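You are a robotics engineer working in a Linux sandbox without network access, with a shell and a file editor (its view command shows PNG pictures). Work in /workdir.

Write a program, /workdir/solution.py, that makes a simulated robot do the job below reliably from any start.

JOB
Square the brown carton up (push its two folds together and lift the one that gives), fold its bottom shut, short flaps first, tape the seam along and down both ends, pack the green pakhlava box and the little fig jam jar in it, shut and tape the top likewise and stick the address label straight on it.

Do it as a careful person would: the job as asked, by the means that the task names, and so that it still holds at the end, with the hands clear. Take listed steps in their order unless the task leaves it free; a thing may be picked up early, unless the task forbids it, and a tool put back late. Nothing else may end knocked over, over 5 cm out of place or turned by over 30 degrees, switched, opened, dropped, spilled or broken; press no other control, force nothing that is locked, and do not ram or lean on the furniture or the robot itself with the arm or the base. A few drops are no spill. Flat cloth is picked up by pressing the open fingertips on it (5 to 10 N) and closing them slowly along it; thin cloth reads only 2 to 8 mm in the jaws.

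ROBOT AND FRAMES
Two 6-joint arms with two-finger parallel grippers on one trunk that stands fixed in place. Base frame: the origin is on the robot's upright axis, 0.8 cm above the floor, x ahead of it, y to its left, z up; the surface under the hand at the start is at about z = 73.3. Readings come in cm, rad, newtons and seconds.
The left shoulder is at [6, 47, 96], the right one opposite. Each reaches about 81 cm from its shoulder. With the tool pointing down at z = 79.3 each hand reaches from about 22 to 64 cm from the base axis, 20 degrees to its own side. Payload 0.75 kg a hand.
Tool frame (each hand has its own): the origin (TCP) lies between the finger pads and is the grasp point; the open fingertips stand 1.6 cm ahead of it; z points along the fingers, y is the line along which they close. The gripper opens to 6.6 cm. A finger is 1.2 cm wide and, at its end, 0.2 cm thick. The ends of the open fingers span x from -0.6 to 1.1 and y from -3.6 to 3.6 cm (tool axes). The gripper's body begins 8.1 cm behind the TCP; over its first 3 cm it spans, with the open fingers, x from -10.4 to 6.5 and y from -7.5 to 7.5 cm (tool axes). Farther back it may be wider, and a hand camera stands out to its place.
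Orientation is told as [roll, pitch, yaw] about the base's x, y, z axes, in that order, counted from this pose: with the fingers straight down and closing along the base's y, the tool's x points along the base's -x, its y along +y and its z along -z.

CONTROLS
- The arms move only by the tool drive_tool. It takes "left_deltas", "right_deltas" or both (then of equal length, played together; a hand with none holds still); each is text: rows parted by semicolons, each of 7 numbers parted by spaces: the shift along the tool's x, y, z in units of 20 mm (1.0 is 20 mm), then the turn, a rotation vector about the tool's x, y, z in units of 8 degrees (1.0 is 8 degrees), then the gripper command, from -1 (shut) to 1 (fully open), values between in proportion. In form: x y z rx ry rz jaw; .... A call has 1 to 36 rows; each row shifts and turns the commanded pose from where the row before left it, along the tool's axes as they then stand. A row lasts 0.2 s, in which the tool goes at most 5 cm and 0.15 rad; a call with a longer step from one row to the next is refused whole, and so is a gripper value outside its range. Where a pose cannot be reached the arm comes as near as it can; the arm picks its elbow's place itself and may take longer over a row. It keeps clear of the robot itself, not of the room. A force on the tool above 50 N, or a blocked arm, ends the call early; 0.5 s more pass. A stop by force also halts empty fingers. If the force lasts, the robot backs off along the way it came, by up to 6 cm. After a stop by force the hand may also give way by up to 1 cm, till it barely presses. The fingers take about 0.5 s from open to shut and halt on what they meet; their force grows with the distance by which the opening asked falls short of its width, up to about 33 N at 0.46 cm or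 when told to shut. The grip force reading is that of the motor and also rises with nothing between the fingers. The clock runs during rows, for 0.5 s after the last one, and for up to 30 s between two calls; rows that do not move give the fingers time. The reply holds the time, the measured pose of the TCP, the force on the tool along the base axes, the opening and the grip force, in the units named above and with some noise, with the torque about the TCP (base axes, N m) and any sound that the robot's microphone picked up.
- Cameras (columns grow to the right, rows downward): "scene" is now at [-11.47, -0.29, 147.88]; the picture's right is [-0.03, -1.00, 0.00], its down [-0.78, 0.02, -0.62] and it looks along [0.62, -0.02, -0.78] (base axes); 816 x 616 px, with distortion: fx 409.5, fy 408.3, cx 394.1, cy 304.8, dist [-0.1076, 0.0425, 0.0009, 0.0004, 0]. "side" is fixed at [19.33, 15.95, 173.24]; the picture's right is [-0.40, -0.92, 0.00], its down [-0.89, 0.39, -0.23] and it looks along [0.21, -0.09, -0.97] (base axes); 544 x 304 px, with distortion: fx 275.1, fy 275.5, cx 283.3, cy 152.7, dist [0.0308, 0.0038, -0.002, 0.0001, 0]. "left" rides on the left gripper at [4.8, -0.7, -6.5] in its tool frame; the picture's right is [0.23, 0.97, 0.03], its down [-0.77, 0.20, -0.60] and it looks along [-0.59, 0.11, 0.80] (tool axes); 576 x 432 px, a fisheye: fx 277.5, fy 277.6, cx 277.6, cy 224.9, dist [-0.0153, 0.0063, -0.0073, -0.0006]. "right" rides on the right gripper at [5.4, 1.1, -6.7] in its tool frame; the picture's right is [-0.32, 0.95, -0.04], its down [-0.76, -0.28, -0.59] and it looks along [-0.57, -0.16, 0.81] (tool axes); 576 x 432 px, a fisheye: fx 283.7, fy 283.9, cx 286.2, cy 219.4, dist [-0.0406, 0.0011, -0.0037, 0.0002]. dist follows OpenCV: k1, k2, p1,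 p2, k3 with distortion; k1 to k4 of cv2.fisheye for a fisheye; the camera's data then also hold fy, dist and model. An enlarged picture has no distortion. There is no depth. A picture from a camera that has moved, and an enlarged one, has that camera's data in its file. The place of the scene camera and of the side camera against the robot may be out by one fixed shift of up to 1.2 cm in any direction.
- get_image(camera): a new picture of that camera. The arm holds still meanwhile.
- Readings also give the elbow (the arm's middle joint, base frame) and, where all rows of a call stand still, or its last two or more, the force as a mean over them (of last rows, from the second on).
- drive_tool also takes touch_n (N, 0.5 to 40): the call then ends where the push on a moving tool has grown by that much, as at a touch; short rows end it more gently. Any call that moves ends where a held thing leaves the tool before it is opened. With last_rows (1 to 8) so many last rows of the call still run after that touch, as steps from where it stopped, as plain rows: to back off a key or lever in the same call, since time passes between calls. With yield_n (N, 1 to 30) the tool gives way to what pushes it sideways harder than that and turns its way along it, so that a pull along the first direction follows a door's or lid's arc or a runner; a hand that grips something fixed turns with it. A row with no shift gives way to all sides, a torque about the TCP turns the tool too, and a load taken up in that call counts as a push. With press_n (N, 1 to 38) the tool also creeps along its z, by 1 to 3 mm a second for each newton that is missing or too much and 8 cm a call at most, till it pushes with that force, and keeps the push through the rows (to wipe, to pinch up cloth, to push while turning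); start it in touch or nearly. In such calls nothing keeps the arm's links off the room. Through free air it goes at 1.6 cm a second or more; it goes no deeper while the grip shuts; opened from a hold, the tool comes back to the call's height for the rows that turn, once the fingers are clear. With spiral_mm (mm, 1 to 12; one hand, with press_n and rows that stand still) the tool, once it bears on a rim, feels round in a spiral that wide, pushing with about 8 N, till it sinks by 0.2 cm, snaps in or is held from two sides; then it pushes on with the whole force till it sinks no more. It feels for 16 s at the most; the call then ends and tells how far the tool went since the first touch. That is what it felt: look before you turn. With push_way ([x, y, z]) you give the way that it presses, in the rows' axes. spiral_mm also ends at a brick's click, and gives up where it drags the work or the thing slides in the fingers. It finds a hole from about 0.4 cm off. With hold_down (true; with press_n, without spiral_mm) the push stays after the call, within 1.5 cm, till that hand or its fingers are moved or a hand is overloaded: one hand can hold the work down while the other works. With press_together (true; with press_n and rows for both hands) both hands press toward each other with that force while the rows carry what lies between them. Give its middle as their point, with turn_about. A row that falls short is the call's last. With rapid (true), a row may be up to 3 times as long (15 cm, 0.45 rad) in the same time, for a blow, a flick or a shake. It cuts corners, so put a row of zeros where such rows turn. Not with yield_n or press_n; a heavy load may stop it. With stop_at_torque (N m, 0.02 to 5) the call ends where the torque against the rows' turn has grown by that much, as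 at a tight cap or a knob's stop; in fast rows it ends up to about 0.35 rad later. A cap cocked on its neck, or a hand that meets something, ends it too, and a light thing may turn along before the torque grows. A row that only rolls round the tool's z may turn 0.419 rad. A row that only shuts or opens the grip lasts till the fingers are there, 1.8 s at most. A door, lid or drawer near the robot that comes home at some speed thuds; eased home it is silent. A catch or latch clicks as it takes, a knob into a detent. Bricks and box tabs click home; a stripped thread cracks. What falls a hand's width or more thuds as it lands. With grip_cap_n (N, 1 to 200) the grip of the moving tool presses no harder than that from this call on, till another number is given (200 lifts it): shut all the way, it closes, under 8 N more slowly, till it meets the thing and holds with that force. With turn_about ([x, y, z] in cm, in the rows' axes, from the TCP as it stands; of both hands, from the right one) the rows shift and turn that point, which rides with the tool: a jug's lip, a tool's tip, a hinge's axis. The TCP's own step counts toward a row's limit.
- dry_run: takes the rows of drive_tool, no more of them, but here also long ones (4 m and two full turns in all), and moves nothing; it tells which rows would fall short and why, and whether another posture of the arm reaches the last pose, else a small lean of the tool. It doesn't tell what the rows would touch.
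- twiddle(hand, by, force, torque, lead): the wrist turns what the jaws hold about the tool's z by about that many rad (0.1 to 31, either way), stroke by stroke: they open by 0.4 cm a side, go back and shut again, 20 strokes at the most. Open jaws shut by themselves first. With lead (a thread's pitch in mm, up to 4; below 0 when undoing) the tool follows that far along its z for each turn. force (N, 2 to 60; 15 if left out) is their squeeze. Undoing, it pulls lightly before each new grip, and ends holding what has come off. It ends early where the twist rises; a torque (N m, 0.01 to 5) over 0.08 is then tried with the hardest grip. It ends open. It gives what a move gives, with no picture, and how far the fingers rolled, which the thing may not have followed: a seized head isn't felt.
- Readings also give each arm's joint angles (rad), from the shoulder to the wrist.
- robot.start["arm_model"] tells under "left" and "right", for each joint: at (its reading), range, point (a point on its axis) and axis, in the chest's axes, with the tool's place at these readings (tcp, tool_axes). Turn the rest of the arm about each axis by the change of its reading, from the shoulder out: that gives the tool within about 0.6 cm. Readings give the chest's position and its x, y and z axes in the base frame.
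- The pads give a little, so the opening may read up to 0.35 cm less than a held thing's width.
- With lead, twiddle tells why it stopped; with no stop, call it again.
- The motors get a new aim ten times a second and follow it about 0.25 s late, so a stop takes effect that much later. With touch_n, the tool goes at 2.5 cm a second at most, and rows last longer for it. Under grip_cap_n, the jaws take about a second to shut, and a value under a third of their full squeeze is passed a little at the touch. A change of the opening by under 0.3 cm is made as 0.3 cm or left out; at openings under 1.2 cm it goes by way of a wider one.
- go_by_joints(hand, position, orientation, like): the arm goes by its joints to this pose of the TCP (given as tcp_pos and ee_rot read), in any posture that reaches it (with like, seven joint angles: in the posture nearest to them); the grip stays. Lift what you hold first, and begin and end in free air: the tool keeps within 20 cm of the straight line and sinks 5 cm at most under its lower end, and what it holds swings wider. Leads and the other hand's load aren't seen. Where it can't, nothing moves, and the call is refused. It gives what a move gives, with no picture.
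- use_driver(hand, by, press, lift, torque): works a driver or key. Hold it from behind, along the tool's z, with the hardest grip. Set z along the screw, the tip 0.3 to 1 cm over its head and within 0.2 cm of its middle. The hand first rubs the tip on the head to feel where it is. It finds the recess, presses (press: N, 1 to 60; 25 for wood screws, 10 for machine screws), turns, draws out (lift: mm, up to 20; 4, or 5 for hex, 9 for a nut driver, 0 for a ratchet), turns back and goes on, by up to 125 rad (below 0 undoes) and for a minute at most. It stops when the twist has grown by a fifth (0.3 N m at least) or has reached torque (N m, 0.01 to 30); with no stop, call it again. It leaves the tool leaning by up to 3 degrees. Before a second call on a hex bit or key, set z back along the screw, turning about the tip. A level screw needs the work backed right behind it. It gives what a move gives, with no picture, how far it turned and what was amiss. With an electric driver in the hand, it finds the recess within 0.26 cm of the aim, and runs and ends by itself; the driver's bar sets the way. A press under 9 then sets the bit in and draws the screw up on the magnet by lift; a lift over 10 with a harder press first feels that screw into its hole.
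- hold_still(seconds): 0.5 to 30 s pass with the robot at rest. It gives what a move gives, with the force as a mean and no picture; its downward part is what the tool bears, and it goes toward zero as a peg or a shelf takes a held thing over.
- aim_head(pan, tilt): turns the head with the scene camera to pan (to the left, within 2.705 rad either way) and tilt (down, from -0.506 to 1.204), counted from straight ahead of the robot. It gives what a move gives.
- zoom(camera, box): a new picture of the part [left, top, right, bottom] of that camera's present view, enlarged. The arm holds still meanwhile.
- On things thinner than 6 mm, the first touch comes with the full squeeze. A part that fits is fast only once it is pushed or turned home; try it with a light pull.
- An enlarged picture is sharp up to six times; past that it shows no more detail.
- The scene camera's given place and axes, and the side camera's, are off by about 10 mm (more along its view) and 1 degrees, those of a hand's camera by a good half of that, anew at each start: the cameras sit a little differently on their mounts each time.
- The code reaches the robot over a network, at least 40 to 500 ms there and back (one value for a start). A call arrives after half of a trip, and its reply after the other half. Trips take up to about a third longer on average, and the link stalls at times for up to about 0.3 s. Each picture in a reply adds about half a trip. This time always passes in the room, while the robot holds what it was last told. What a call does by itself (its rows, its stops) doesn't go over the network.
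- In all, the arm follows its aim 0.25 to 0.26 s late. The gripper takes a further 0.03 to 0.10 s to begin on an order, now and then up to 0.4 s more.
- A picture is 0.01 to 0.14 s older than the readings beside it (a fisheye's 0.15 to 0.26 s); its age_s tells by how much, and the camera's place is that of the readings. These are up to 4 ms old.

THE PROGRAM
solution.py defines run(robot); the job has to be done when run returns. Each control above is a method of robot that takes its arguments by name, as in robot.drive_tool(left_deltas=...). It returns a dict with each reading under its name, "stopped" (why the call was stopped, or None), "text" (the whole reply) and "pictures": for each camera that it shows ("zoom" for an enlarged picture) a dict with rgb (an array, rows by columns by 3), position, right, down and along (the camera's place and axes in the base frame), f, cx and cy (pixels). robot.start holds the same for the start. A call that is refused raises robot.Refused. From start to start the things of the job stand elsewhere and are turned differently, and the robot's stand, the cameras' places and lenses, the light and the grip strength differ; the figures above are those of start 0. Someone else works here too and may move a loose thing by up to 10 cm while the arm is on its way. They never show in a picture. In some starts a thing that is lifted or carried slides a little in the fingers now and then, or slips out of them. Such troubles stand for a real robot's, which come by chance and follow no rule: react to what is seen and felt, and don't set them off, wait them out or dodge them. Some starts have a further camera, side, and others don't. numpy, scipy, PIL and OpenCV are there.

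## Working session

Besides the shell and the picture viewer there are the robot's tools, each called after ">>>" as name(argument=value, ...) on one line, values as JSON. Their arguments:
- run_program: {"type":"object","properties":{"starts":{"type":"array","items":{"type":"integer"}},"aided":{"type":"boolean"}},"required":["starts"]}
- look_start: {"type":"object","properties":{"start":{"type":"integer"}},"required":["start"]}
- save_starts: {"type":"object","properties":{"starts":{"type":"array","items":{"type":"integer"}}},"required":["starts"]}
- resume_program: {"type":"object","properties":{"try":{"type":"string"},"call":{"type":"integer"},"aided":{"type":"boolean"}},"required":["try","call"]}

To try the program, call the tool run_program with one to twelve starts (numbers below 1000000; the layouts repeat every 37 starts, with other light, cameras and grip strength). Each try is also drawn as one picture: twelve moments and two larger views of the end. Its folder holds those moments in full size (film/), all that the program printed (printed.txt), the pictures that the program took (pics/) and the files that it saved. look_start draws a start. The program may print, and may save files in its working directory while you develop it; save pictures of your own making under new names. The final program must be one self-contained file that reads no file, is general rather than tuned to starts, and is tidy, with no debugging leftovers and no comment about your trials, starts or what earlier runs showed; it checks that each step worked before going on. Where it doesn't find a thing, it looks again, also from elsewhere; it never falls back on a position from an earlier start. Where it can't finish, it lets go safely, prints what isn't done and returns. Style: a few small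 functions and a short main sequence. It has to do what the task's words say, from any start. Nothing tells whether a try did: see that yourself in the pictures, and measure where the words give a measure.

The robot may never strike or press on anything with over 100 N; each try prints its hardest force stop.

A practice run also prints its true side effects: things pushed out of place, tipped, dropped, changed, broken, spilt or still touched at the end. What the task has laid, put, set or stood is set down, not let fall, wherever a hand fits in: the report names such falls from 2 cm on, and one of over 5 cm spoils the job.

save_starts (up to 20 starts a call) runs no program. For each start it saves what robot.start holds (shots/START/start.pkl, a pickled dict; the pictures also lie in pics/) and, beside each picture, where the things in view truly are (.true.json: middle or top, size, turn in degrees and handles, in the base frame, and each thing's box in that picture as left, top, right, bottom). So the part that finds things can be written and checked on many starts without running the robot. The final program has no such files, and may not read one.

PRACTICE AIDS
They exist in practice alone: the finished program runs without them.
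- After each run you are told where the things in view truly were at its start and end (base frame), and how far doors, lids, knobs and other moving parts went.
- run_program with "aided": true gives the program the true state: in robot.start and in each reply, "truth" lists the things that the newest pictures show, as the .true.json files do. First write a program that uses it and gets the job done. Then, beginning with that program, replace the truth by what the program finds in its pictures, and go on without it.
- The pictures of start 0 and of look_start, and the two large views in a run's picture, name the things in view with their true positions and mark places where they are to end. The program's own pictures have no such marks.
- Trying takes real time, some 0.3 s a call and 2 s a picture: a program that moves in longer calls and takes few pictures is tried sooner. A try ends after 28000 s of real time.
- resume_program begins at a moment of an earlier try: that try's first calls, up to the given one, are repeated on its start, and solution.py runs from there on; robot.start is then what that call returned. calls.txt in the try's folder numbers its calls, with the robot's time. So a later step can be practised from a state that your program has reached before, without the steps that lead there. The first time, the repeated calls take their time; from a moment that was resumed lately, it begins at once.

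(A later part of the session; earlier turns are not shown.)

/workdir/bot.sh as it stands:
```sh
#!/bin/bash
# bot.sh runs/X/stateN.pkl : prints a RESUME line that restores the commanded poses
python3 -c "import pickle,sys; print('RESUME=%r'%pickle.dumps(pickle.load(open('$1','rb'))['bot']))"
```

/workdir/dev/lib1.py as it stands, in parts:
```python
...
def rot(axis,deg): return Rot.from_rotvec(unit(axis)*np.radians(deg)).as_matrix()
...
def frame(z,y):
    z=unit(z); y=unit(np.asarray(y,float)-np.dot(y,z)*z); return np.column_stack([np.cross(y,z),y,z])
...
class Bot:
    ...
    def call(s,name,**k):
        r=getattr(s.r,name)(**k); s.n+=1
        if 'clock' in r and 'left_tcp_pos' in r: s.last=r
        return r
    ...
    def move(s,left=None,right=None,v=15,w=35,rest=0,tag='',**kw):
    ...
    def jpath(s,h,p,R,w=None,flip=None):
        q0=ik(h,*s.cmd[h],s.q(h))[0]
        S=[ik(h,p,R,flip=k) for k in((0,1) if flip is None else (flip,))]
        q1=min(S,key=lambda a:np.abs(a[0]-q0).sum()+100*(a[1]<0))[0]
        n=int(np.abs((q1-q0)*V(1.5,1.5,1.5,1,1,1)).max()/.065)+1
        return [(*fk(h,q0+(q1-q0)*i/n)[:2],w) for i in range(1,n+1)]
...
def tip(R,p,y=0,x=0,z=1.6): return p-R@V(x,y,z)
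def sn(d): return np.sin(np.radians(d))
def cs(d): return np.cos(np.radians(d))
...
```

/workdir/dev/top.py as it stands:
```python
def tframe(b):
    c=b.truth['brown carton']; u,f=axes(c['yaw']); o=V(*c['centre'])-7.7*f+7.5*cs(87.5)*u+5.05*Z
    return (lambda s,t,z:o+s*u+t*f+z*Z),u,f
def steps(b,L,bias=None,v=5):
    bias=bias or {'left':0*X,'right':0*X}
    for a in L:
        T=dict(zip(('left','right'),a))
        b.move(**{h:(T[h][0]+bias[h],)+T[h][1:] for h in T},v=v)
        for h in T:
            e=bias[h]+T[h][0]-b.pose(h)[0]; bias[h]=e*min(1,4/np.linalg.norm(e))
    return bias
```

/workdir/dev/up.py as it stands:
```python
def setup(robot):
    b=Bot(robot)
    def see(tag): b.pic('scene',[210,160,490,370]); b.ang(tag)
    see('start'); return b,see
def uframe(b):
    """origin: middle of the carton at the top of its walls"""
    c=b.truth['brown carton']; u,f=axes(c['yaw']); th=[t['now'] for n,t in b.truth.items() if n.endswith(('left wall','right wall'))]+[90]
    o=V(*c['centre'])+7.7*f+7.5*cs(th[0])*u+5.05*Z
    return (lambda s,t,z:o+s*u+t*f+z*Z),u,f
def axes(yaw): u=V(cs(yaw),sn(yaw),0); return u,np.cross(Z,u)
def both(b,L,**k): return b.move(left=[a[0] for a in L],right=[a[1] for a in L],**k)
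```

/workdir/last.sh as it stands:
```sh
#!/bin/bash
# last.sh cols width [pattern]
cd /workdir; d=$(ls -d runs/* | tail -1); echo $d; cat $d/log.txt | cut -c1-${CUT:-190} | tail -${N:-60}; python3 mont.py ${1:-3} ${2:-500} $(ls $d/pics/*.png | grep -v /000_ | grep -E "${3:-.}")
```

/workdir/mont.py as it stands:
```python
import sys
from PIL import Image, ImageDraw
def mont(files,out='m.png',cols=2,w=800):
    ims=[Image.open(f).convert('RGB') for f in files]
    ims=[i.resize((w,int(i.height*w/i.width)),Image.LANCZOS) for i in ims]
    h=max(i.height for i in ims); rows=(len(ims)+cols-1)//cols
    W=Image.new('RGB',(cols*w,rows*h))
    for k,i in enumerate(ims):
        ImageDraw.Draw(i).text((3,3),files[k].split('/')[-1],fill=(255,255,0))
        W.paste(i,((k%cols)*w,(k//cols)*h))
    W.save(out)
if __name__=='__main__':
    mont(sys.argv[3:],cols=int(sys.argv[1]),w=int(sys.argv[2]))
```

>>> resume_program(try="051_start3", call=227, aided=true)

```text
start 3: the program ran to its end; ended at 424 s after 40 calls; force stops 6, the hardest at 62 N; side effects: pc carton back top is still touched; pc carton front top is still touched; picture: runs/052_start3/film.png
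truly, at the start (base frame, cm): brown carton middle [39.1, -11.7, 74.3], turned -72.0 degrees; green pakhlava box middle [34.1, 31.5, 75.9], turned -30.0 degrees; brown carton inside top [34.8, -13.1, 82.0], turned -72.0 degrees; little fig jam jar middle [32.5, 20.8, 76.7], turned -97.0 degrees; address label middle [51.8, 21.5, 81.7], turned -56.0 degrees; brown carton left bottom flap middle [29.9, -10.9, 75.0], turned to 0.0 degrees (shut 90.0, open 0.0); brown carton left wall middle [38.0, -8.4, 75.0], turned to 2.0 degrees (shut 90.0, open 0.0); brown carton front bottom flap middle [30.6, -14.4, 74.3], turned to 0.0 degrees (shut 90.0, open 0.0); brown carton left top flap middle [46.1, -5.8, 75.0], turned to 0.0 degrees (shut 90.0, open 0.0); brown carton front top flap middle [47.5, -9.0, 74.3], turned to 0.0 degrees (shut 90.0, open 0.0); brown carton back bottom flap middle [35.2, -28.7, 75.2], turned to 0.0 degrees (shut 90.0, open 0.0); brown carton back wall middle [43.6, -26.0, 75.2], turned to 178.0 degrees (shut 90.0, open 0.0); label feeder middle [54.0, 22.9, 77.9], turned -56.0 degrees; brown carton back top flap middle [52.1, -23.3, 75.2], turned to 0.0 degrees (shut 90.0, open 0.0)
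truly, at the end (base frame, cm): brown carton middle [49.8, -2.4, 79.4], turned -59.0 degrees; green pakhlava box middle [34.1, 31.5, 75.9], turned -30.0 degrees; little fig jam jar middle [32.5, 20.8, 76.7], turned -97.0 degrees; address label middle [51.8, 21.5, 81.7], turned -56.0 degrees; brown carton back top flap middle [37.7, -9.5, 89.2], turned to 10.4 degrees (shut 90.0, open 0.0); brown carton front top flap middle [49.9, -2.3, 88.2], turned to 6.6 degrees (shut 90.0, open 0.0); brown carton right top flap middle [47.4, -12.5, 85.7], turned to 73.1 degrees (shut 90.0, open 0.0); brown carton back wall middle [36.6, -10.1, 80.4], turned to 89.8 degrees (shut 90.0, open 0.0); brown carton left top flap middle [39.7, 0.3, 85.4], turned to 76.4 degrees (shut 90.0, open 0.0); brown carton right wall middle [48.9, -15.9, 79.9], turned to 90.2 degrees (shut 90.0, open 0.0); brown carton back bottom flap middle [39.6, -8.4, 75.1], turned to 90.0 degrees (shut 90.0, open 0.0); brown carton left wall middle [37.5, 3.4, 79.9], turned to 90.2 degrees (shut 90.0, open 0.0); brown carton front bottom flap middle [46.2, -4.5, 74.6], turned to 90.0 degrees (shut 90.0, open 0.0); brown carton left bottom flap middle [39.1, -0.1, 75.2], turned to 89.7 degrees (shut 90.0, open 0.0); carton leaflet middle [76.1, -9.2, 87.4], turned -89.0 degrees; label feeder middle [54.0, 22.9, 77.9], turned -56.0 degrees
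truly, parts that move: brown carton left bottom flap turns from 90 (shut) to 0 (open) degrees: 0 at the start, 0 to 89.9 on the way, 89.7 at the end; brown carton left wall turns from 90 (shut) to 0 (open) degrees: 2 at the start, 2 to 90.2 on the way, 90.2 at the end; brown carton front bottom flap turns from 90 (shut) to 0 (open) degrees: 0 at the start, 0 to 90.2 on the way, 90 at the end; brown carton left top flap turns from 90 (shut) to 0 (open) degrees: 0 at the start, 0 to 124.9 on the way, 76.4 at the end; brown carton front top flap turns from 90 (shut) to 0 (open) degrees: 0 at the start, -34.5 to 9.7 on the way, 6.6 at the end; brown carton back bottom flap turns from 90 (shut) to 0 (open) degrees: 0 at the start, 0 to 90.2 on the way, 90 at the end; brown carton back wall turns from 90 (shut) to 0 (open) degrees: 178 at the start, 89.8 to 178 on the way, 89.8 at the end; brown carton back top flap turns from 90 (shut) to 0 (open) degrees: 0 at the start, -31.8 to 10.4 on the way, 10.4 at the end
```

```bash
cd /workdir && N=100 CUT=130 ./last.sh 4 370 | grep -B2 -E "TRUTH|TEXT|UNRE" | grep -v '^--'
```

```text
runs/052_start3
  1 TRUTH start 46.5,-4.2,79.4 -62.0 90 bb=90 bf=90 bl=89 br=89 tb=1 tf=0 tl=1 wb=92 wl=87 wr=87
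8  l p 48.4,-2.9,90.8 e -2.7,-2.9,0.9 F -12,3,5 w 0.0
8  r p 31.1,-13.8,90.8 e 0.9,0.1,0.7 F 11,7,2 w 0.0
  10 TRUTH flaring 46.6,-4.8,79.4 -64.0 90 bb=90 bf=90 bl=89 br=89 tb=-31 tf=-34 tl=1 wb=92 wl=87 wr=87
11  l p 45.9,-4.0,97.4 e 0.0,-0.1,-0.2 F 1,-2,-5 w 0.0
11  r p 33.9,-12.5,97.5 e 0.1,-0.1,-0.0 F 1,2,-5 w 0.0
  12 TRUTH flared 46.6,-4.8,79.4 -64.0 90 bb=90 bf=90 bl=89 br=89 tb=-15 tf=-16 tl=1 wb=92 wl=87 wr=87
20  l p 36.8,-2.3,83.2 e 0.1,-0.3,0.5 F 1,-3,4 w 0.0
20  r p 42.8,-14.5,83.2 e -0.2,0.6,0.3 F -8,-2,3 w 0.0
  22 TRUTH short 46.9,-5.0,79.4 -65.0 90 bb=90 bf=90 bl=89 br=89 tb=-15 tf=-16 tl=124 tr=119 wb=92 wl=87 wr=87
23  l p 36.4,-1.1,96.8 e 0.1,0.1,-0.2 F 0,-1,-6 w 0.0
23  r p 43.4,-15.8,97.0 e 0.0,-0.0,-0.0 F 1,1,-5 w 0.0
  24 TRUTH short back 46.9,-5.0,79.4 -65.0 90 bb=90 bf=90 bl=89 br=89 tb=-15 tf=-16 tl=75 tr=71 wb=92 wl=87 wr=87
25  l p 50.2,-2.9,91.9 e 0.0,-0.1,0.1 F 0,-1,4 w 0.0
25  r p 30.0,-14.3,91.8 e 0.1,0.0,-0.0 F 1,-0,3 w 0.0
  26 TRUTH ready 46.9,-5.0,79.4 -65.0 90 bb=90 bf=90 bl=89 br=89 tb=-15 tf=-16 tl=75 tr=71 wb=92 wl=87 wr=87
29  l p 47.1,-4.0,92.2 e 3.9,2.7,0.1 F 16,-6,1 w 0.0
29  r p 34.2,-12.0,92.2 e -0.7,0.1,0.2 F -15,-11,7 w 0.0
  30 TRUTH long 15 47.5,-4.4,79.4 -62.0 90 bb=90 bf=90 bl=89 br=89 tb=7 tf=9 tl=75 tr=71 wb=90 wl=89 wr=89
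32  l p 47.9,-3.1,92.5 e 7.3,4.8,1.7 F -8,10,-1 w 0.0
32  r p 35.1,-11.3,92.2 e -2.5,0.2,1.7 F 2,1,2 w 0.0
   TEXT ['stopped in row 2 (right hand): the force on the tool passed its limit at 50 N (the readings are from after the stop); th
  33 TRUTH long 35 48.1,-3.6,79.4 -61.0 90 bb=90 bf=90 bl=89 br=89 tb=9 tf=7 tl=75 tr=71 wb=89 wl=90 wr=90
34  l p 49.1,-2.4,92.5 e 9.4,5.9,3.2 F 2,0,3 w 0.0
34  r p 36.4,-10.6,92.7 e -3.2,0.6,4.4 F 2,-1,5 w 0.0
   TEXT ['stopped in row 9 (right hand): the force on the tool passed its limit at 50 N (the readings are from after the stop); th
35  l p 49.5,-2.0,92.6 e 10.3,6.4,4.4 F -3,4,-1 w 0.0
35  r p 37.0,-10.3,92.7 e -3.0,0.8,6.7 F 2,0,1 w 0.0
   TEXT ['stopped in row 8 (right hand): the force on the tool passed its limit at 50 N (the readings are from after the stop); th
  36 TRUTH long 60 49.4,-2.7,79.4 -59.0 88 bb=90 bf=90 bl=89 br=89 tb=9 tf=7 tl=75 tr=72 wb=89 wl=90 wr=90
37  l p 49.8,-1.8,92.6 e 11.1,6.8,6.1 F 6,-4,1 w 0.0
37  r p 37.3,-10.2,92.8 e -2.5,0.7,8.5 F -1,-2,4 w 0.0
   TEXT ['stopped in row 8 (right hand): the force on the tool passed its limit at 52 N (the readings are from after the stop); th
38  l p 50.2,-1.6,92.7 e 11.5,7.0,8.0 F 2,-1,2 w 0.0
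38  r p 37.6,-10.0,93.0 e -1.8,0.7,10.4 F -3,-4,3 w 0.0
   TEXT ['stopped in row 8 (right hand): the force on the tool passed its limit at 62 N (the readings are from after the stop); th
39  l p 50.4,-1.5,92.7 e 11.6,7.0,8.4 F 5,-4,2 w 0.0
39  r p 37.8,-9.8,93.0 e -1.3,0.8,10.6 F -2,-3,3 w 0.0
   TEXT ['stopped in row 8 (right hand): the force on the tool passed its limit at 60 N (the readings are from after the stop); th
  40 TRUTH long 90 49.8,-2.4,79.4 -59.0 86 bb=90 bf=90 bl=89 br=89 tb=10 tf=6 tl=76 tr=73 wb=89 wl=90 wr=90
```

View /workdir/m.png

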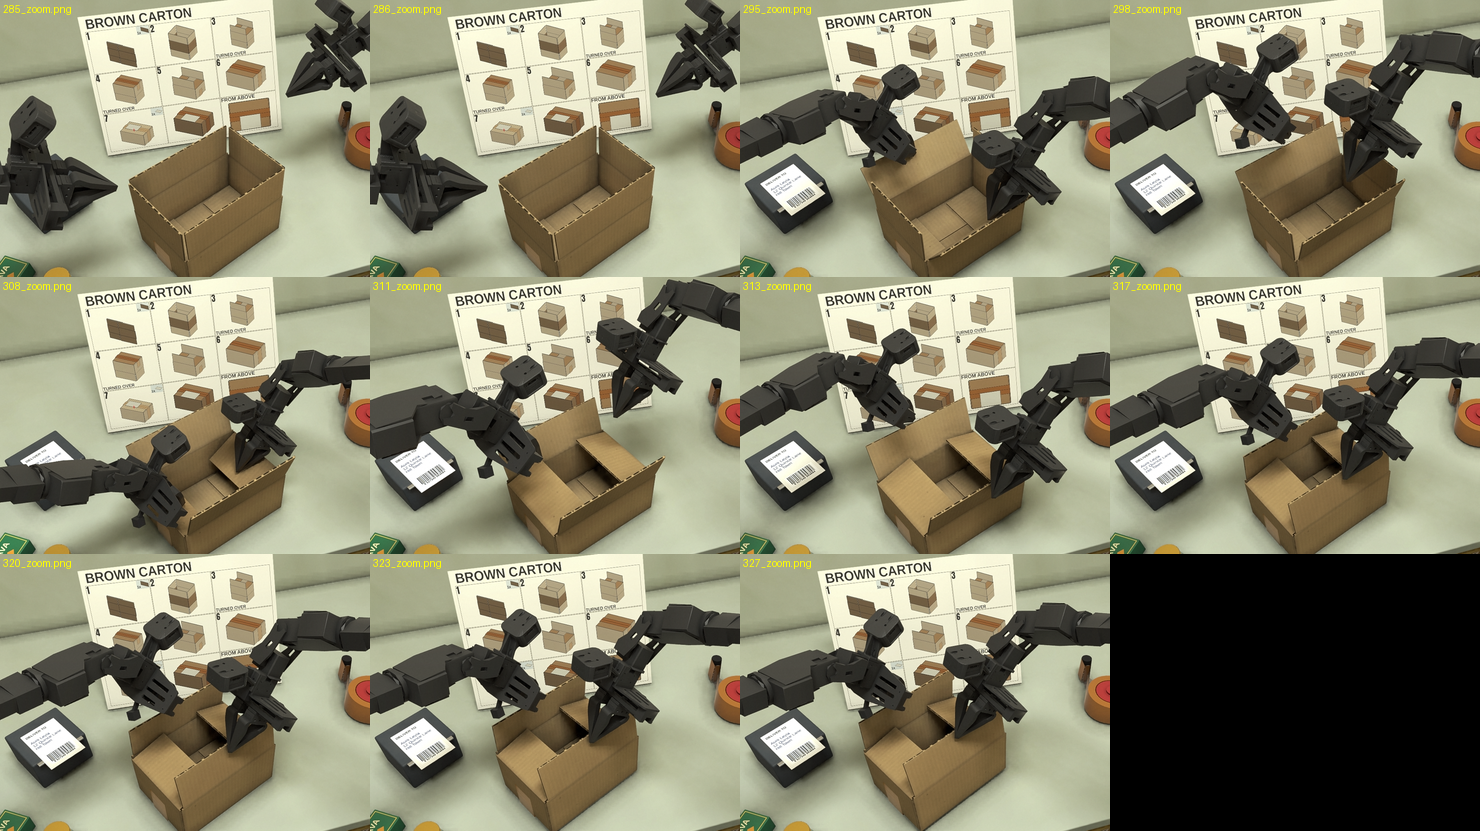

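```bash
cd /workdir; cat > dev/e30.py <<'EOF'
def run(robot):
    b,see=setup(robot); P,u,f=tframe(b)
    z=u*cs(67)-Z*sn(67); RB=rot(u,10)@frame(z,np.cross(z,-f)); yb=3.6*np.sign(RB[:,1]@u)
    B=lambda up:(tip(RB,P(5,0,-.6+up),y=yb),RB,6.6)
    def A(k,beta,w,back=0,e=30):
        r=Z*cs(beta)+k*f*sn(beta); z=k*u*cs(e)-r*sn(e); R=frame(z,np.cross(r,k*u))
        n=np.cross(r,k*u); return tip(R,P(-k*7.5,-k*7.5,.0)+4.6*r-.2*n-back*z),R,w
    b.move(left=b.jpath('left',*B(8)),right=b.jpath('right',*A(-1,-15,5,9)),v=17)
    b.move(left=[B(3),B(0)],v=6); see('held')
    b.move(right=[A(-1,-15,5),A(-1,-15,0)],v=6,rest=4); see('pinched')
    b.move(right=[A(-1,a,0) for a in range(-5,46,10)],w=20); see('45')
    b.move(left=[B(11)],v=8); b.move(right=[A(-1,a,0) for a in range(55,76,10)],w=20); b.call('hold_still',seconds=5); see('75')
    b.move(right=[A(-1,60,0),A(-1,45,0),A(-1,45,2),A(-1,45,2),A(-1,45,2,7)],v=8); see('off'); P,u,f=tframe(b)
    b.move(left=b.jpath('left',*A(1,-15,5,9)),v=17); b.move(left=[A(1,-15,5),A(1,-15,0)],v=6,rest=4); see('pinched')
    b.move(left=[A(1,a,0) for a in range(-5,76,10)],w=20); b.call('hold_still',seconds=5); see('75')
    b.move(left=[A(1,60,0),A(1,45,0),A(1,45,2),A(1,45,2),A(1,45,2,7)],v=8); see('off')
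EOF
cat dev/lib1.py dev/up.py dev/top.py dev/e30.py > solution.py; ./bot.sh runs/052_start3/state24.pkl >> solution.py; python3 dev/fake.py 3 runs/052_start3/state24.pkl
```

```text
UNREACHABLE  right 18 [ 53.68 -16.18  95.9 ] [ 0.29  0.99  0.57  0.93  1.77 -1.46] -0.00028771682170827264
FAKE FAILED SystemError('reach') [(192, 'run'), (74, 'move')]
```

```bash
cd /workdir && sed -i 's/-15,5,9/-15,5,6.5/' dev/e30.py; cat dev/lib1.py dev/up.py dev/top.py dev/e30.py > solution.py; ./bot.sh runs/052_start3/state24.pkl >> solution.py; python3 dev/fake.py 3 runs/052_start3/state24.pkl
```

```text
UNREACHABLE  right 18 [ 53.42 -14.9   95.13] [ 0.32  1.    0.57  0.93  1.74 -1.46] -0.00028771682170756205
FAKE FAILED SystemError('reach') [(192, 'run'), (74, 'move')]
```

```bash
cd /workdir && python3 - <<'EOF'
s=open('/workdir/dev/e30.py').read()
s=s.replace("rot(u,10)@frame(z,np.cross(z,-f))","rot(u,-10)@frame(z,np.cross(z,f))").replace("r=Z*cs(beta)+k*f*sn(beta)","r=Z*cs(beta)-k*f*sn(beta)").replace("P(-k*7.5,-k*7.5,.0)+4.6*r-.2*n","P(-k*7.5,k*7.5,.0)+4.6*r+.2*n").replace("e=30","e=20")
open('/workdir/dev/e30.py','w').write(s)
EOF
cat dev/lib1.py dev/up.py dev/top.py dev/e30.py > solution.py; ./bot.sh runs/052_start3/state24.pkl >> solution.py; python3 dev/fake.py 3 runs/052_start3/state24.pkl
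```

```text
UNREACHABLE  left 21 [40.61 -9.22 94.06] [ 0.96  0.94  0.53  0.2   1.24 -1.3 ] -0.021737570452373945
FAKE FAILED SystemError('reach') [(192, 'run'), (74, 'move')]
```

```bash
cd /workdir && sed -i 's/P(5,0,-.6+up)/P(5-.8*max(0,up-3.5),0,-.6+up)/' dev/e30.py; cat dev/lib1.py dev/up.py dev/top.py dev/e30.py > solution.py; ./bot.sh runs/052_start3/state24.pkl >> solution.py; python3 dev/fake.py 3 runs/052_start3/state24.pkl
```

```text
UNREACHABLE  left 0 [40.52 -9.51 86.92] [ 0.95  1.05  0.55  0.25  1.18 -1.77] -0.014396476481537235
FAKE FAILED SystemError('reach') [(193, 'run'), (74, 'move')]
```

```bash
cd /workdir && cat > dev/e30.py <<'EOF'
def run(robot):
    b,see=setup(robot); P,u,f=tframe(b)
    z=-u*cs(67)-Z*sn(67); RB=rot(u,10)@frame(z,np.cross(z,-f)); yb=-3.6*np.sign(RB[:,1]@u)
    B=lambda up:(tip(RB,P(-5+.8*max(0,up-3.5),0,-.6+up),y=yb),RB,6.6)
    def A(k,beta,w,back=0,e=22):
        r=Z*cs(beta)-k*f*sn(beta); z=k*u*cs(e)-r*sn(e); R=frame(z,np.cross(r,k*u))
        n=np.cross(r,k*u); return tip(R,P(-k*7.8,k*7.5,.0)+4.8*r+.2*n-back*z),R,w
    b.move(right=b.jpath('right',*B(8)),left=b.jpath('left',*A(1,-15,5,7)),v=17)
    b.move(right=[B(3),B(0)],v=6); see('held')
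    b.move(left=[A(1,-15,5),A(1,-15,0)],v=6,rest=4); see('pinched')
    b.move(left=[A(1,a,0) for a in range(-5,36,10)],w=20); see('35')
    b.move(right=[B(11)],v=8); b.move(left=[A(1,a,0) for a in range(45,76,10)],w=20); b.call('hold_still',seconds=5); see('75')
    b.move(left=[A(1,60,0),A(1,45,0),A(1,45,2),A(1,45,2),A(1,45,2,7)],v=8); see('off'); P,u,f=tframe(b)
    b.move(right=b.jpath('right',*A(-1,-15,5,7)),v=17); b.move(right=[A(-1,-15,5),A(-1,-15,0)],v=6,rest=4); see('pinched')
    b.move(right=[A(-1,a,0) for a in range(-5,76,10)],w=20); b.call('hold_still',seconds=5); see('75')
    b.move(right=[A(-1,60,0),A(-1,45,0),A(-1,45,2),A(-1,45,2),A(-1,45,2,7)],v=8); see('off')
EOF
cat dev/lib1.py dev/up.py dev/top.py dev/e30.py > solution.py; ./bot.sh runs/052_start3/state24.pkl >> solution.py; python3 dev/fake.py 3 runs/052_start3/state24.pkl
```

```text
fake ok
```

>>> resume_program(try="052_start3", call=251, aided=true)

```text
start 3: the program crashed; ended at 447 s after 18 calls; force stops 0; side effects: pc carton back top is still touched; picture: runs/053_start3/film.png
truly, at the start (base frame, cm): brown carton middle [39.1, -11.7, 74.3], turned -72.0 degrees; green pakhlava box middle [34.1, 31.5, 75.9], turned -30.0 degrees; brown carton inside top [34.8, -13.1, 82.0], turned -72.0 degrees; little fig jam jar middle [32.5, 20.8, 76.7], turned -97.0 degrees; address label middle [51.8, 21.5, 81.7], turned -56.0 degrees; brown carton left bottom flap middle [29.9, -10.9, 75.0], turned to 0.0 degrees (shut 90.0, open 0.0); brown carton left wall middle [38.0, -8.4, 75.0], turned to 2.0 degrees (shut 90.0, open 0.0); brown carton front bottom flap middle [30.6, -14.4, 74.3], turned to 0.0 degrees (shut 90.0, open 0.0); brown carton left top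 flap middle [46.1, -5.8, 75.0], turned to 0.0 degrees (shut 90.0, open 0.0); brown carton front top flap middle [47.5, -9.0, 74.3], turned to 0.0 degrees (shut 90.0, open 0.0); brown carton back bottom flap middle [35.2, -28.7, 75.2], turned to 0.0 degrees (shut 90.0, open 0.0); brown carton back wall middle [43.6, -26.0, 75.2], turned to 178.0 degrees (shut 90.0, open 0.0); label feeder middle [54.0, 22.9, 77.9], turned -56.0 degrees; brown carton back top flap middle [52.1, -23.3, 75.2], turned to 0.0 degrees (shut 90.0, open 0.0)
truly, at the end (base frame, cm): brown carton middle [48.2, -4.5, 79.4], turned -61.0 degrees; green pakhlava box middle [34.1, 31.5, 75.9], turned -30.0 degrees; brown carton inside top [41.4, -8.2, 74.9], turned -61.0 degrees; little fig jam jar middle [32.5, 20.8, 76.7], turned -97.0 degrees; address label middle [51.8, 21.5, 81.7], turned -56.0 degrees; brown carton back top flap middle [34.3, -12.8, 88.2], turned to -12.8 degrees (shut 90.0, open 0.0); brown carton right top flap middle [45.0, -15.0, 84.2], turned to 87.5 degrees (shut 90.0, open 0.0); brown carton left top flap middle [38.2, -1.9, 84.1], turned to 89.1 degrees (shut 90.0, open 0.0); brown carton left wall middle [36.2, 1.3, 79.4], turned to 87.4 degrees (shut 90.0, open 0.0); brown carton right wall middle [47.0, -18.3, 79.4], turned to 87.4 degrees (shut 90.0, open 0.0); brown carton back wall middle [35.0, -12.4, 79.4], turned to 92.6 degrees (shut 90.0, open 0.0); brown carton front top flap middle [46.1, -5.6, 87.4], turned to 39.1 degrees (shut 90.0, open 0.0); brown carton right bottom flap middle [45.0, -15.0, 74.7], turned to 89.7 degrees (shut 90.0, open 0.0); brown carton left bottom flap middle [38.2, -1.9, 74.7], turned to 89.7 degrees (shut 90.0, open 0.0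); brown carton back bottom flap middle [38.4, -10.6, 74.3], turned to 90.0 degrees (shut 90.0, open 0.0); brown carton front bottom flap middle [44.8, -6.3, 74.3], turned to 90.0 degrees (shut 90.0, open 0.0)
truly, parts that move: brown carton left bottom flap turns from 90 (shut) to 0 (open) degrees: 0 at the start, 0 to 89.8 on the way, 89.7 at the end; brown carton left wall turns from 90 (shut) to 0 (open) degrees: 2 at the start, 2 to 87.5 on the way, 87.4 at the end; brown carton front bottom flap turns from 90 (shut) to 0 (open) degrees: 0 at the start, 0 to 90.1 on the way, 90 at the end; brown carton left top flap turns from 90 (shut) to 0 (open) degrees: 0 at the start, 0 to 124.6 on the way, 89.1 at the end; brown carton front top flap turns from 90 (shut) to 0 (open) degrees: 0 at the start, -32.6 to 70.3 on the way, 39.1 at the end; brown carton back bottom flap turns from 90 (shut) to 0 (open) degrees: 0 at the start, 0 to 90.1 on the way, 90 at the end; brown carton back wall turns from 90 (shut) to 0 (open) degrees: 178 at the start, 92.5 to 178 on the way, 92.6 at the end; brown carton back top flap turns from 90 (shut) to 0 (open) degrees: 0 at the start, -32.1 to 1.1 on the way, -12.8 at the end
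Traceback (most recent call last):
  File "solution.py", line 199, in run
    b.move(right=[A(-1,a,0) for a in range(-5,76,10)],w=20); b.call('hold_still',seconds=5); see('75')
    ~~~~~~^^^^^^^^^^^^^^^^^^^^^^^^^^^^^^^^^^^^^^^^^^^^^^^^^
  File "solution.py", line 74, in move
    if m<0: log('UNREACHABLE',tag,h,i,p,q,m); raise SystemError('reach')
                                              ^^^^^^^^^^^^^^^^^^^^^^^^^^
SystemError: reach
```

```bash
cd /workdir && N=100 CUT=130 ./last.sh 4 370 | grep -B1 -E "TRUTH|TEXT|UNRE" | grep -v '^--'
```

```text
runs/053_start3
  1 TRUTH start 46.7,-4.9,79.4 -64.0 90 bb=90 bf=90 bl=89 br=89 tb=-15 tf=-16 tl=74 tr=71 wb=92 wl=87 wr=87
3  r p 39.3,-7.5,84.1 e -0.1,0.1,0.1 F 1,0,5 w 6.55
  4 TRUTH held 46.7,-4.9,79.4 -64.0 90 bb=90 bf=90 bl=89 br=89 tb=-15 tf=-16 tl=92 tr=98 wb=92 wl=87 wr=87
5  l p 44.0,3.8,89.6 e 0.0,0.1,-0.0 F -6,5,4 w 0.25
  6 TRUTH pinched 46.7,-4.9,79.4 -64.0 90 bb=90 bf=90 bl=89 br=89 tb=-15 tf=-18 tl=93 tr=98 wb=92 wl=87 wr=87
7  l p 40.0,1.7,89.3 e 0.0,-0.1,0.3 F 1,-0,5 w 0.29
  8 TRUTH 35 46.7,-5.0,79.4 -64.0 90 bb=90 bf=90 bl=89 br=89 tb=-15 tf=28 tl=93 tr=98 wb=92 wl=87 wr=87
10  l p 38.3,0.8,86.5 e 0.3,0.0,0.5 F -1,4,7 w 0.29
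  12 TRUTH 75 47.7,-4.1,79.7 -60.0 90 bb=90 bf=90 bl=89 br=89 tb=-15 tf=70 tl=89 tr=87 wb=92 wl=87 wr=87
13  l p 34.8,6.4,90.1 e 0.1,-0.1,-0.1 F 4,-6,-8 w 2.03
  14 TRUTH off 47.7,-4.2,79.4 -60.0 90 bb=90 bf=90 bl=89 br=89 tb=-15 tf=39 tl=89 tr=87 wb=92 wl=87 wr=87
17  r p 38.1,-20.9,89.6 e 0.1,0.0,-0.1 F 0,0,2 w 0.25
  18 TRUTH pinched 48.2,-4.5,79.4 -61.0 90 bb=90 bf=90 bl=89 br=89 tb=-12 tf=39 tl=89 tr=87 wb=92 wl=87 wr=87
UNREACHABLE  right 8 [ 43.81 -17.54  86.04] [ 0.31  1.15  0.93  1.17  2.02 -0.88] -0.024139208830148196
```

View /workdir/m.png

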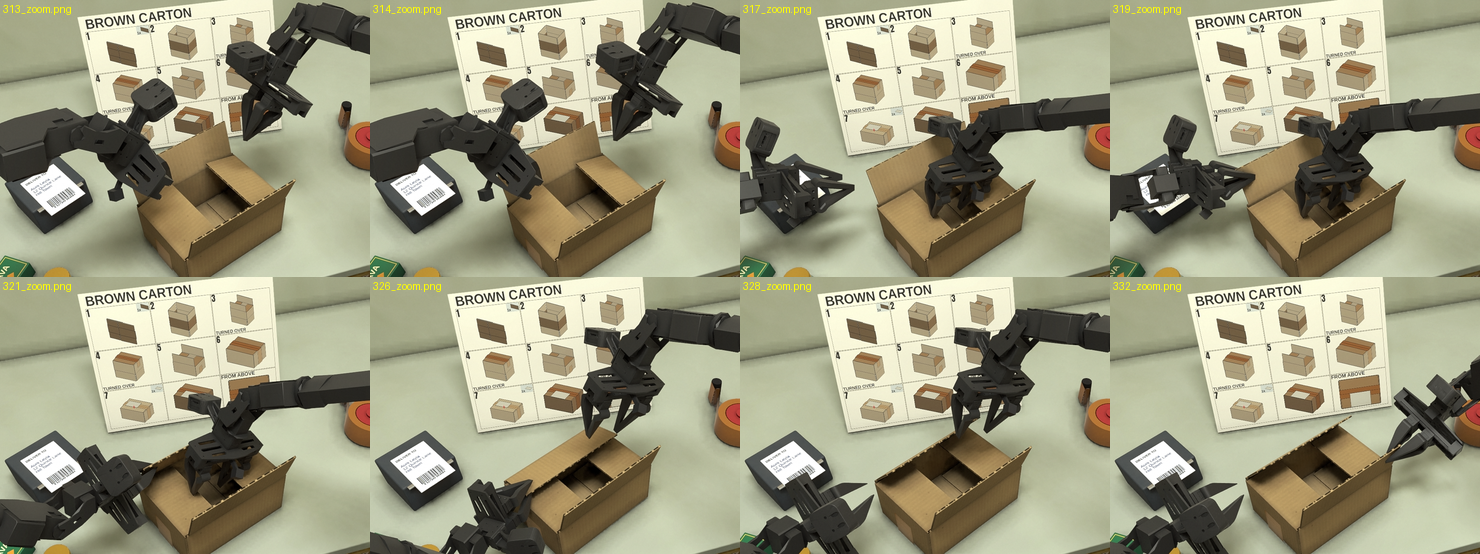

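```bash
cd /workdir
cat dev/sq.py dev/e10.py dev/gun.py dev/tp.py; for e in 17 18 19 21 22 23; do echo "# e$e"; cat dev/e$e.py; done
```

```text
def square(robot):
    b=Bot(robot); T={t['name']:t for t in robot.start['truth']}
    c=T['brown carton']; a=np.radians(c['yaw']); u=V(np.cos(a),np.sin(a),0); f=np.cross(Z,u); zt=c['foot_top_z'][0]
    o=V(*c['centre'][:2],zt)-11*u
    P=lambda s,t,z:o+s*u+t*f+z*Z
    RL=lambda e:frame(u*cs(e)-Z*sn(e),f); RR=lambda e:frame(-u*cs(e)-Z*sn(e),-f)
    b.call('aim_head',pan=-0.2,tilt=0.9)
    def see(tag): b.pic('scene',[200,170,500,395]); b.ang(tag)
    rp=lambda s,z,e=62:(tip(RR(e),P(s,0,z),x=-.5),RR(e),3)
    lp=lambda s,z,e=64:(tip(RL(e),P(s,0,z),x=-.5),RL(e),3)
    b.move(left=lp(-7,12),right=rp(39,15))
    b.move(left=lp(-4,0.),right=rp(38.5,0.5))
    b.move(right=rp(32.5,.7),v=4); see('slid')
    o=o-4*u
    def go(A,v=5):
        L=[];R=[]
        for a in A:
            n=np.interp(a,[2,8,20,40],[18,14,5,1]); d=unit(u*(22+15*cs(a))+Z*15*sn(a))
            L.append(forced(b,'left',lp(0,np.interp(a,[20,70],[.1,.5]),np.interp(a,[20,70],[64,44])),d*n*.55))
            R.append(forced(b,'right',rp(22+15*cs(a),.3+15*sn(a),np.interp(a,[20,70],[62,40])),-d*n))
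        b.move(left=L,right=R,v=v); see(A[-1])
    go([2]); go([8,14,20],3); go([30,40,50,60,70,80,92])
    b.rp,b.lp,b.go=rp,lp,go
    return b,see
def cframe(b):
    c=b.truth['brown carton']; a=np.radians(c['yaw']); u=V(np.cos(a),np.sin(a),0); f=np.cross(Z,u); o=V(*c['centre'])-.2*Z
    return (lambda s,t,z:o+s*u+t*f+z*Z),u,f
def prefold(robot):
    b,see=square(robot)
    P,u,f=cframe(b)
    def push(k,phi,r=5,z=7):
        be=np.interp(phi,[0,90,135],[10,45,60]); d=k*u*cs(be)+f*sn(be); R=frame(d*cs(25)-Z*sn(25),np.cross(Z,d))
        return tip(R,P(k*(-11.2+r*sn(phi)),-4.65-r*cs(phi),z)),R,0
    def top(h,k,z,n=0,s=4):
        R=frame(k*u*cs(65)-Z*sn(65),k*f); return forced(b,h,(tip(R,P(-k*s,0,15.8+z),x=.5),R,6),-Z*n)
    J=dict(v=24,w=40)
    b.move(left=[b.lp(-5,6,44),b.lp(-5,19,55),top('left',1,4)],v=20); b.move(left=top('left',1,0,12),v=6); see('left on top')
    b.move(right=b.rp(28,17,40)); b.move(right=b.jpath('right',*push(-1,-35,z=9),flip=1),**J)
    for h,k in(('right',-1),('left',1)):
        P,u,f=cframe(b)
        for end in(70,110):
            A=list(np.arange(0,end+1,10))
            b.move(**{h:[push(k,a) for a in A]},v=6); see('at %d'%end)
            b.move(**{h:[push(k,a) for a in A[::-2]+[-30]]},v=10,rest=3); see('back')
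        if k<0:
            b.move(right=b.jpath('right',*top('right',-1,5,s=20),flip=0),**J); b.move(right=top('right',-1,4,s=9)); b.move(right=top('right',-1,0,18,s=9),v=6); see('right on top')
            b.move(left=[top('left',1,4),top('left',1,5,s=22)]); b.move(left=b.jpath('left',*push(1,-35,z=9),flip=1),**J)
    b.move(right=top('right',-1,4,s=9),rest=5); see('released')
    return b,see
def run(robot): prefold(robot)
GP=V(-4.5,-1.75,-.6); GR=frame(-Z,Y); RO=V(14.15,-5.05,0)
def gat(pt,where,Gn): return where+Gn@(GP-pt),Gn@GR
def use(fw,lean=0):
    up=Z*cs(lean)+fw*sn(lean); fw=fw*cs(lean)-Z*sn(lean)
    return np.column_stack([fw,up,np.cross(fw,up)])@np.column_stack([V(cs(-120),sn(-120),0),V(cs(150),sn(150),0),-Z]).T
FAKE_EXTRA=[{'name':'red tape gun','centre':[50,-46,77],'yaw':20}]
from scipy.optimize import least_squares
def truegun(b,h='right'):
    global GP,GR
    t=b.truth.get('red tape gun')
    if not t or 'handles' not in t: return log('no gun truth')
    p,R=b.pose(h); G0=R@GR.T; c=V(*t['centre'])
    def res(r):
        G=Rot.from_rotvec(r).as_matrix()@G0
        return np.r_[(G@V(-9.35,-1.78,0)+c-t['handles'][0])/.05,(np.degrees(np.arccos(G[2,2]))-t['tilt'])/.3,r*.1]
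    G=Rot.from_rotvec(least_squares(res,np.zeros(3)).x).as_matrix()@G0
    log('   gun: grip',F(G.T@(p-c)),'turn',F(np.degrees(Rot.from_matrix(frame(-Z,Y).T@G.T@R).as_rotvec()),0),'roller',F(c+G@RO),'tilt',t['tilt'])
    return G.T@(p-c),G.T@R,c+G@RO,G
GP=V(-4.9,-2.4,-.5); GR=frame(-Z,Y)@Rot.from_rotvec(np.radians([-43,-1,172])).as_matrix()
def tsetup(robot):
    b,see=setup(robot); P,u,f=uframe(b)
    def look(tag,pic=None):
        see(tag); g=truegun(b)
        if g: P,u,f=uframe(b); up=g[3]@V(cs(150),sn(150),0); log('   roller stz',F(np.array([u,f,Z])@(g[2]-P(0,0,0))),'lean %.0f'%np.degrees(np.arctan2(-up@u,up[2])))
        if pic: b.pic(pic)
    g=lambda s,z,lean,n=0*Z:forced(b,'right',gat(RO,P(s,0,z),use(-u,lean)),n)
    return b,see,look,g,P,u,f
# e17
def run(robot):
    global GP,GR
    b,see=setup(robot); P,u,f=uframe(b)
    GP=V(-4,-1.75,-.6); GR=frame(X*sn(25)-Z*cs(25),-Y)
    p,R=gat(V(0,0,0),V(51.7,-49.8,77.1),rot(Z,35))
    b.jump('right',p+22*Z,R); b.move(right=[(p-8*R[:,2],R,5)]); b.move(right=(p,R,5),v=6); b.move(right=(None,None,0),rest=4); b.load['right']=.55; b.move(right=(p+25*Z,),v=8)
    b.move(right=b.jpath('right',*gat(RO,P(17,0,2),use(-u)),flip=0),v=24,w=40); see('gun'); GP,GR=(truegun(b) or (GP,GR))[:2]
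    def look(tag,pic=True):
        see(tag); g=truegun(b)
        if g: P,u,f=uframe(b); up=g[3]@V(cs(150),sn(150),0); log('   roller stz',F(np.array([u,f,Z])@(g[2]-P(0,0,0))),'lean %.0f'%np.degrees(np.arctan2(-up@u,up[2])))
        if pic: b.pic('left')
    g=lambda s,z,lean,n=0*Z:forced(b,'right',gat(RO,P(s,0,z),use(-u,lean)),n)
    b.move(right=[g(17,2,0),g(16,-4.5,-25)],v=8); look('near',False)
    b.move(right=[g(14,-4.5,-25),g(11,-4.5,-25)],v=4); look('wall',False)
    b.move(right=[g(11,0,-25),g(11,.8,-25),g(9,1,-10,-6*Z)],v=4); look('corner')
    b.move(right=[g(2,1,0,-6*Z)],v=4); look('mid')
    b.move(right=[g(2,5,0)],v=4); look('up'); b.pic('side')
# e18
def run(robot):
    b,see,look,g,P,u,f=tsetup(robot)
    b.move(right=g(1,1,0,-6*Z),v=4)
    def L(s,t,z,az=65,e=55):
        d=u*cs(az)-f*sn(az); R=frame(d*cs(e)-Z*sn(e),np.cross(Z,d)); return tip(R,P(s,t,z)),R,0
    b.move(left=(b.cmd['left'][0]+6*Z-3*u,)); look('let go')
    b.move(left=[L(-5,6.3,4),forced(b,'left',L(-5,6.3,.7),-9*Z)],v=8)
    b.move(right=[g(-10,1,5,-6*Z),g(-14,1,15,-2*Z)],v=4); look('end','left')
    b.move(right=[g(-13,-1,20),g(-11,-3,20),g(-11,-6,20)],v=4); look('down','left')
    b.move(right=[g(-11,-6,5)],v=4,w=15); look('lean 5')
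    b.move(right=[g(-18,-6,5)],v=4); look('off','left'); b.pic('side')
# e19
def run(robot):
    b,see,look,g,P,u,f=tsetup(robot)
    b.move(right=[g(-15,-1,35),g(-11,-1,35)],v=4); look('on wall')
    b.move(right=[g(-11,-6,35)],v=4); look('down','left')
    b.move(right=[g(-11,-6,20)],v=4,w=15); look('lean 20')
    b.move(right=[g(-11.5,-6,5)],v=4,w=15); look('lean 5','left')
    b.move(right=[g(-12.5,-6,-10)],v=4,w=15); look('lean -10','left')
    b.move(right=[g(-19,-4,10)],v=4); look('off','left'); b.pic('side')
# e21
def run(robot):
    b,see,look,g,P,u,f=tsetup(robot)
    for a in[(s,-2,0) for s in(-19,-20.5,-22)]+[(-24,0,-5),(-26,2,-12),(-29,3,-25),(-33,3,-40),(-33,3,-55),(-33,3,-70)]:
        b.move(right=[g(*a)],v=4,w=20); log('  ',a)
        if 'snap' in b.last['text']: break
    look('end','left'); b.pic('side')
    b.move(right=[g(-20,6,-25),g(0,6,-10)])
    b.move(left=(b.cmd["left"][0]+5*Z-8*u+8*f,)); p,R=gat(V(0,0,0),V(51.7,-49.8,77.1),rot(Z,35))
    b.move(right=b.jpath('right',p+15*Z,R,flip=0)); b.move(right=(p+.3*Z,),v=8); b.load['right']=0; b.move(right=[(p,R,5),(p,R,5),(p,R,5),(p,R,5),(p-12*R[:,2],)])
    see('done')
    R=frame(-u*cs(50)-Z*sn(50),-f); b.jump('right',P(20,0,-2),R); b.move(right=(None,None,6.6),rest=2); b.pic('right')
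    R=frame(u*cs(50)-Z*sn(50),f); b.move(left=[(P(-20,0,5),R,6.6),(P(-20,0,-2),R,6.6)]); b.pic('left')
# e22
FAKE_EXTRA=[]
def run(robot):
    b=Bot(robot); u,f=axes(-56); o=V(51.8,21.5,81.7)
    def see(tag,box=[150,230,290,335]): b.pic('scene',box); b.tr('label')
    d=u*cs(30)+f*sn(30); R=frame(d*cs(22)-Z*sn(22),-Z); p=tip(R,o-2.2*u-4.4*f)
    b.move(left=(b.cmd['left'][0]+10*Z,))
    b.jump('left',p-5*d+8*Z,R,flip=FL); b.move(left=(p-5*d,R,3)); b.pic('left')
    b.move(left=(p,R,3),v=5); see('at'); b.pic('left')
    b.move(left=(p,R,0),rest=3); see('shut')
    b.move(left=(p-3*f+.5*Z,),v=3); see('pull')
    b.move(left=(p-11*f+3*Z,),v=5); see('off',[130,250,270,355]); b.pic('left')
FL=1
# e23
FAKE_EXTRA=[{'name':'brown carton','centre':[33.6,-12.6,86.8],'yaw':-41}]
def run(robot):
    b,see0=setup(robot); P,u,f=uframe(b)
    def see(tag): b.pic('scene',[290,215,450,335]); log(tag); b.tr('address')
    d=rot(Z,-60)@u; R=frame(d*cs(22)-Z*sn(22),-Z); L=lambda z,w=0,back=0:(tip(R,P(-4.4,5.5,z))-back*d,R,w)
    RR=frame(Y*cs(65)-Z*sn(65),-X); Q=lambda s,t,z,n=0:forced(b,'right',(tip(RR,P(s,t,z),x=.5),RR,3),-n*Z)
    b.move(left=(b.cmd['left'][0]+20*Z,)); b.jump('right',*Q(16,0,8)[:2])
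    b.move(left=b.jpath('left',*L(10)),right=Q(10,3,8)); see('above')
    b.move(left=L(4),v=4); see('z4')
    b.move(left=L(.7),v=3); see('z.7')
    b.move(right=[Q(2,3.3,4),Q(2,3.3,.3,4)],v=6); see('pressed')
    b.move(left=L(1.2,1.3),rest=3); see('open')
    b.move(left=L(1.2,1.3,6),v=3); see('back')
    b.move(right=[Q(-5,3.3,.3,4),Q(-5,3.3,3),Q(10,3,8)],v=5); see('wiped')
```

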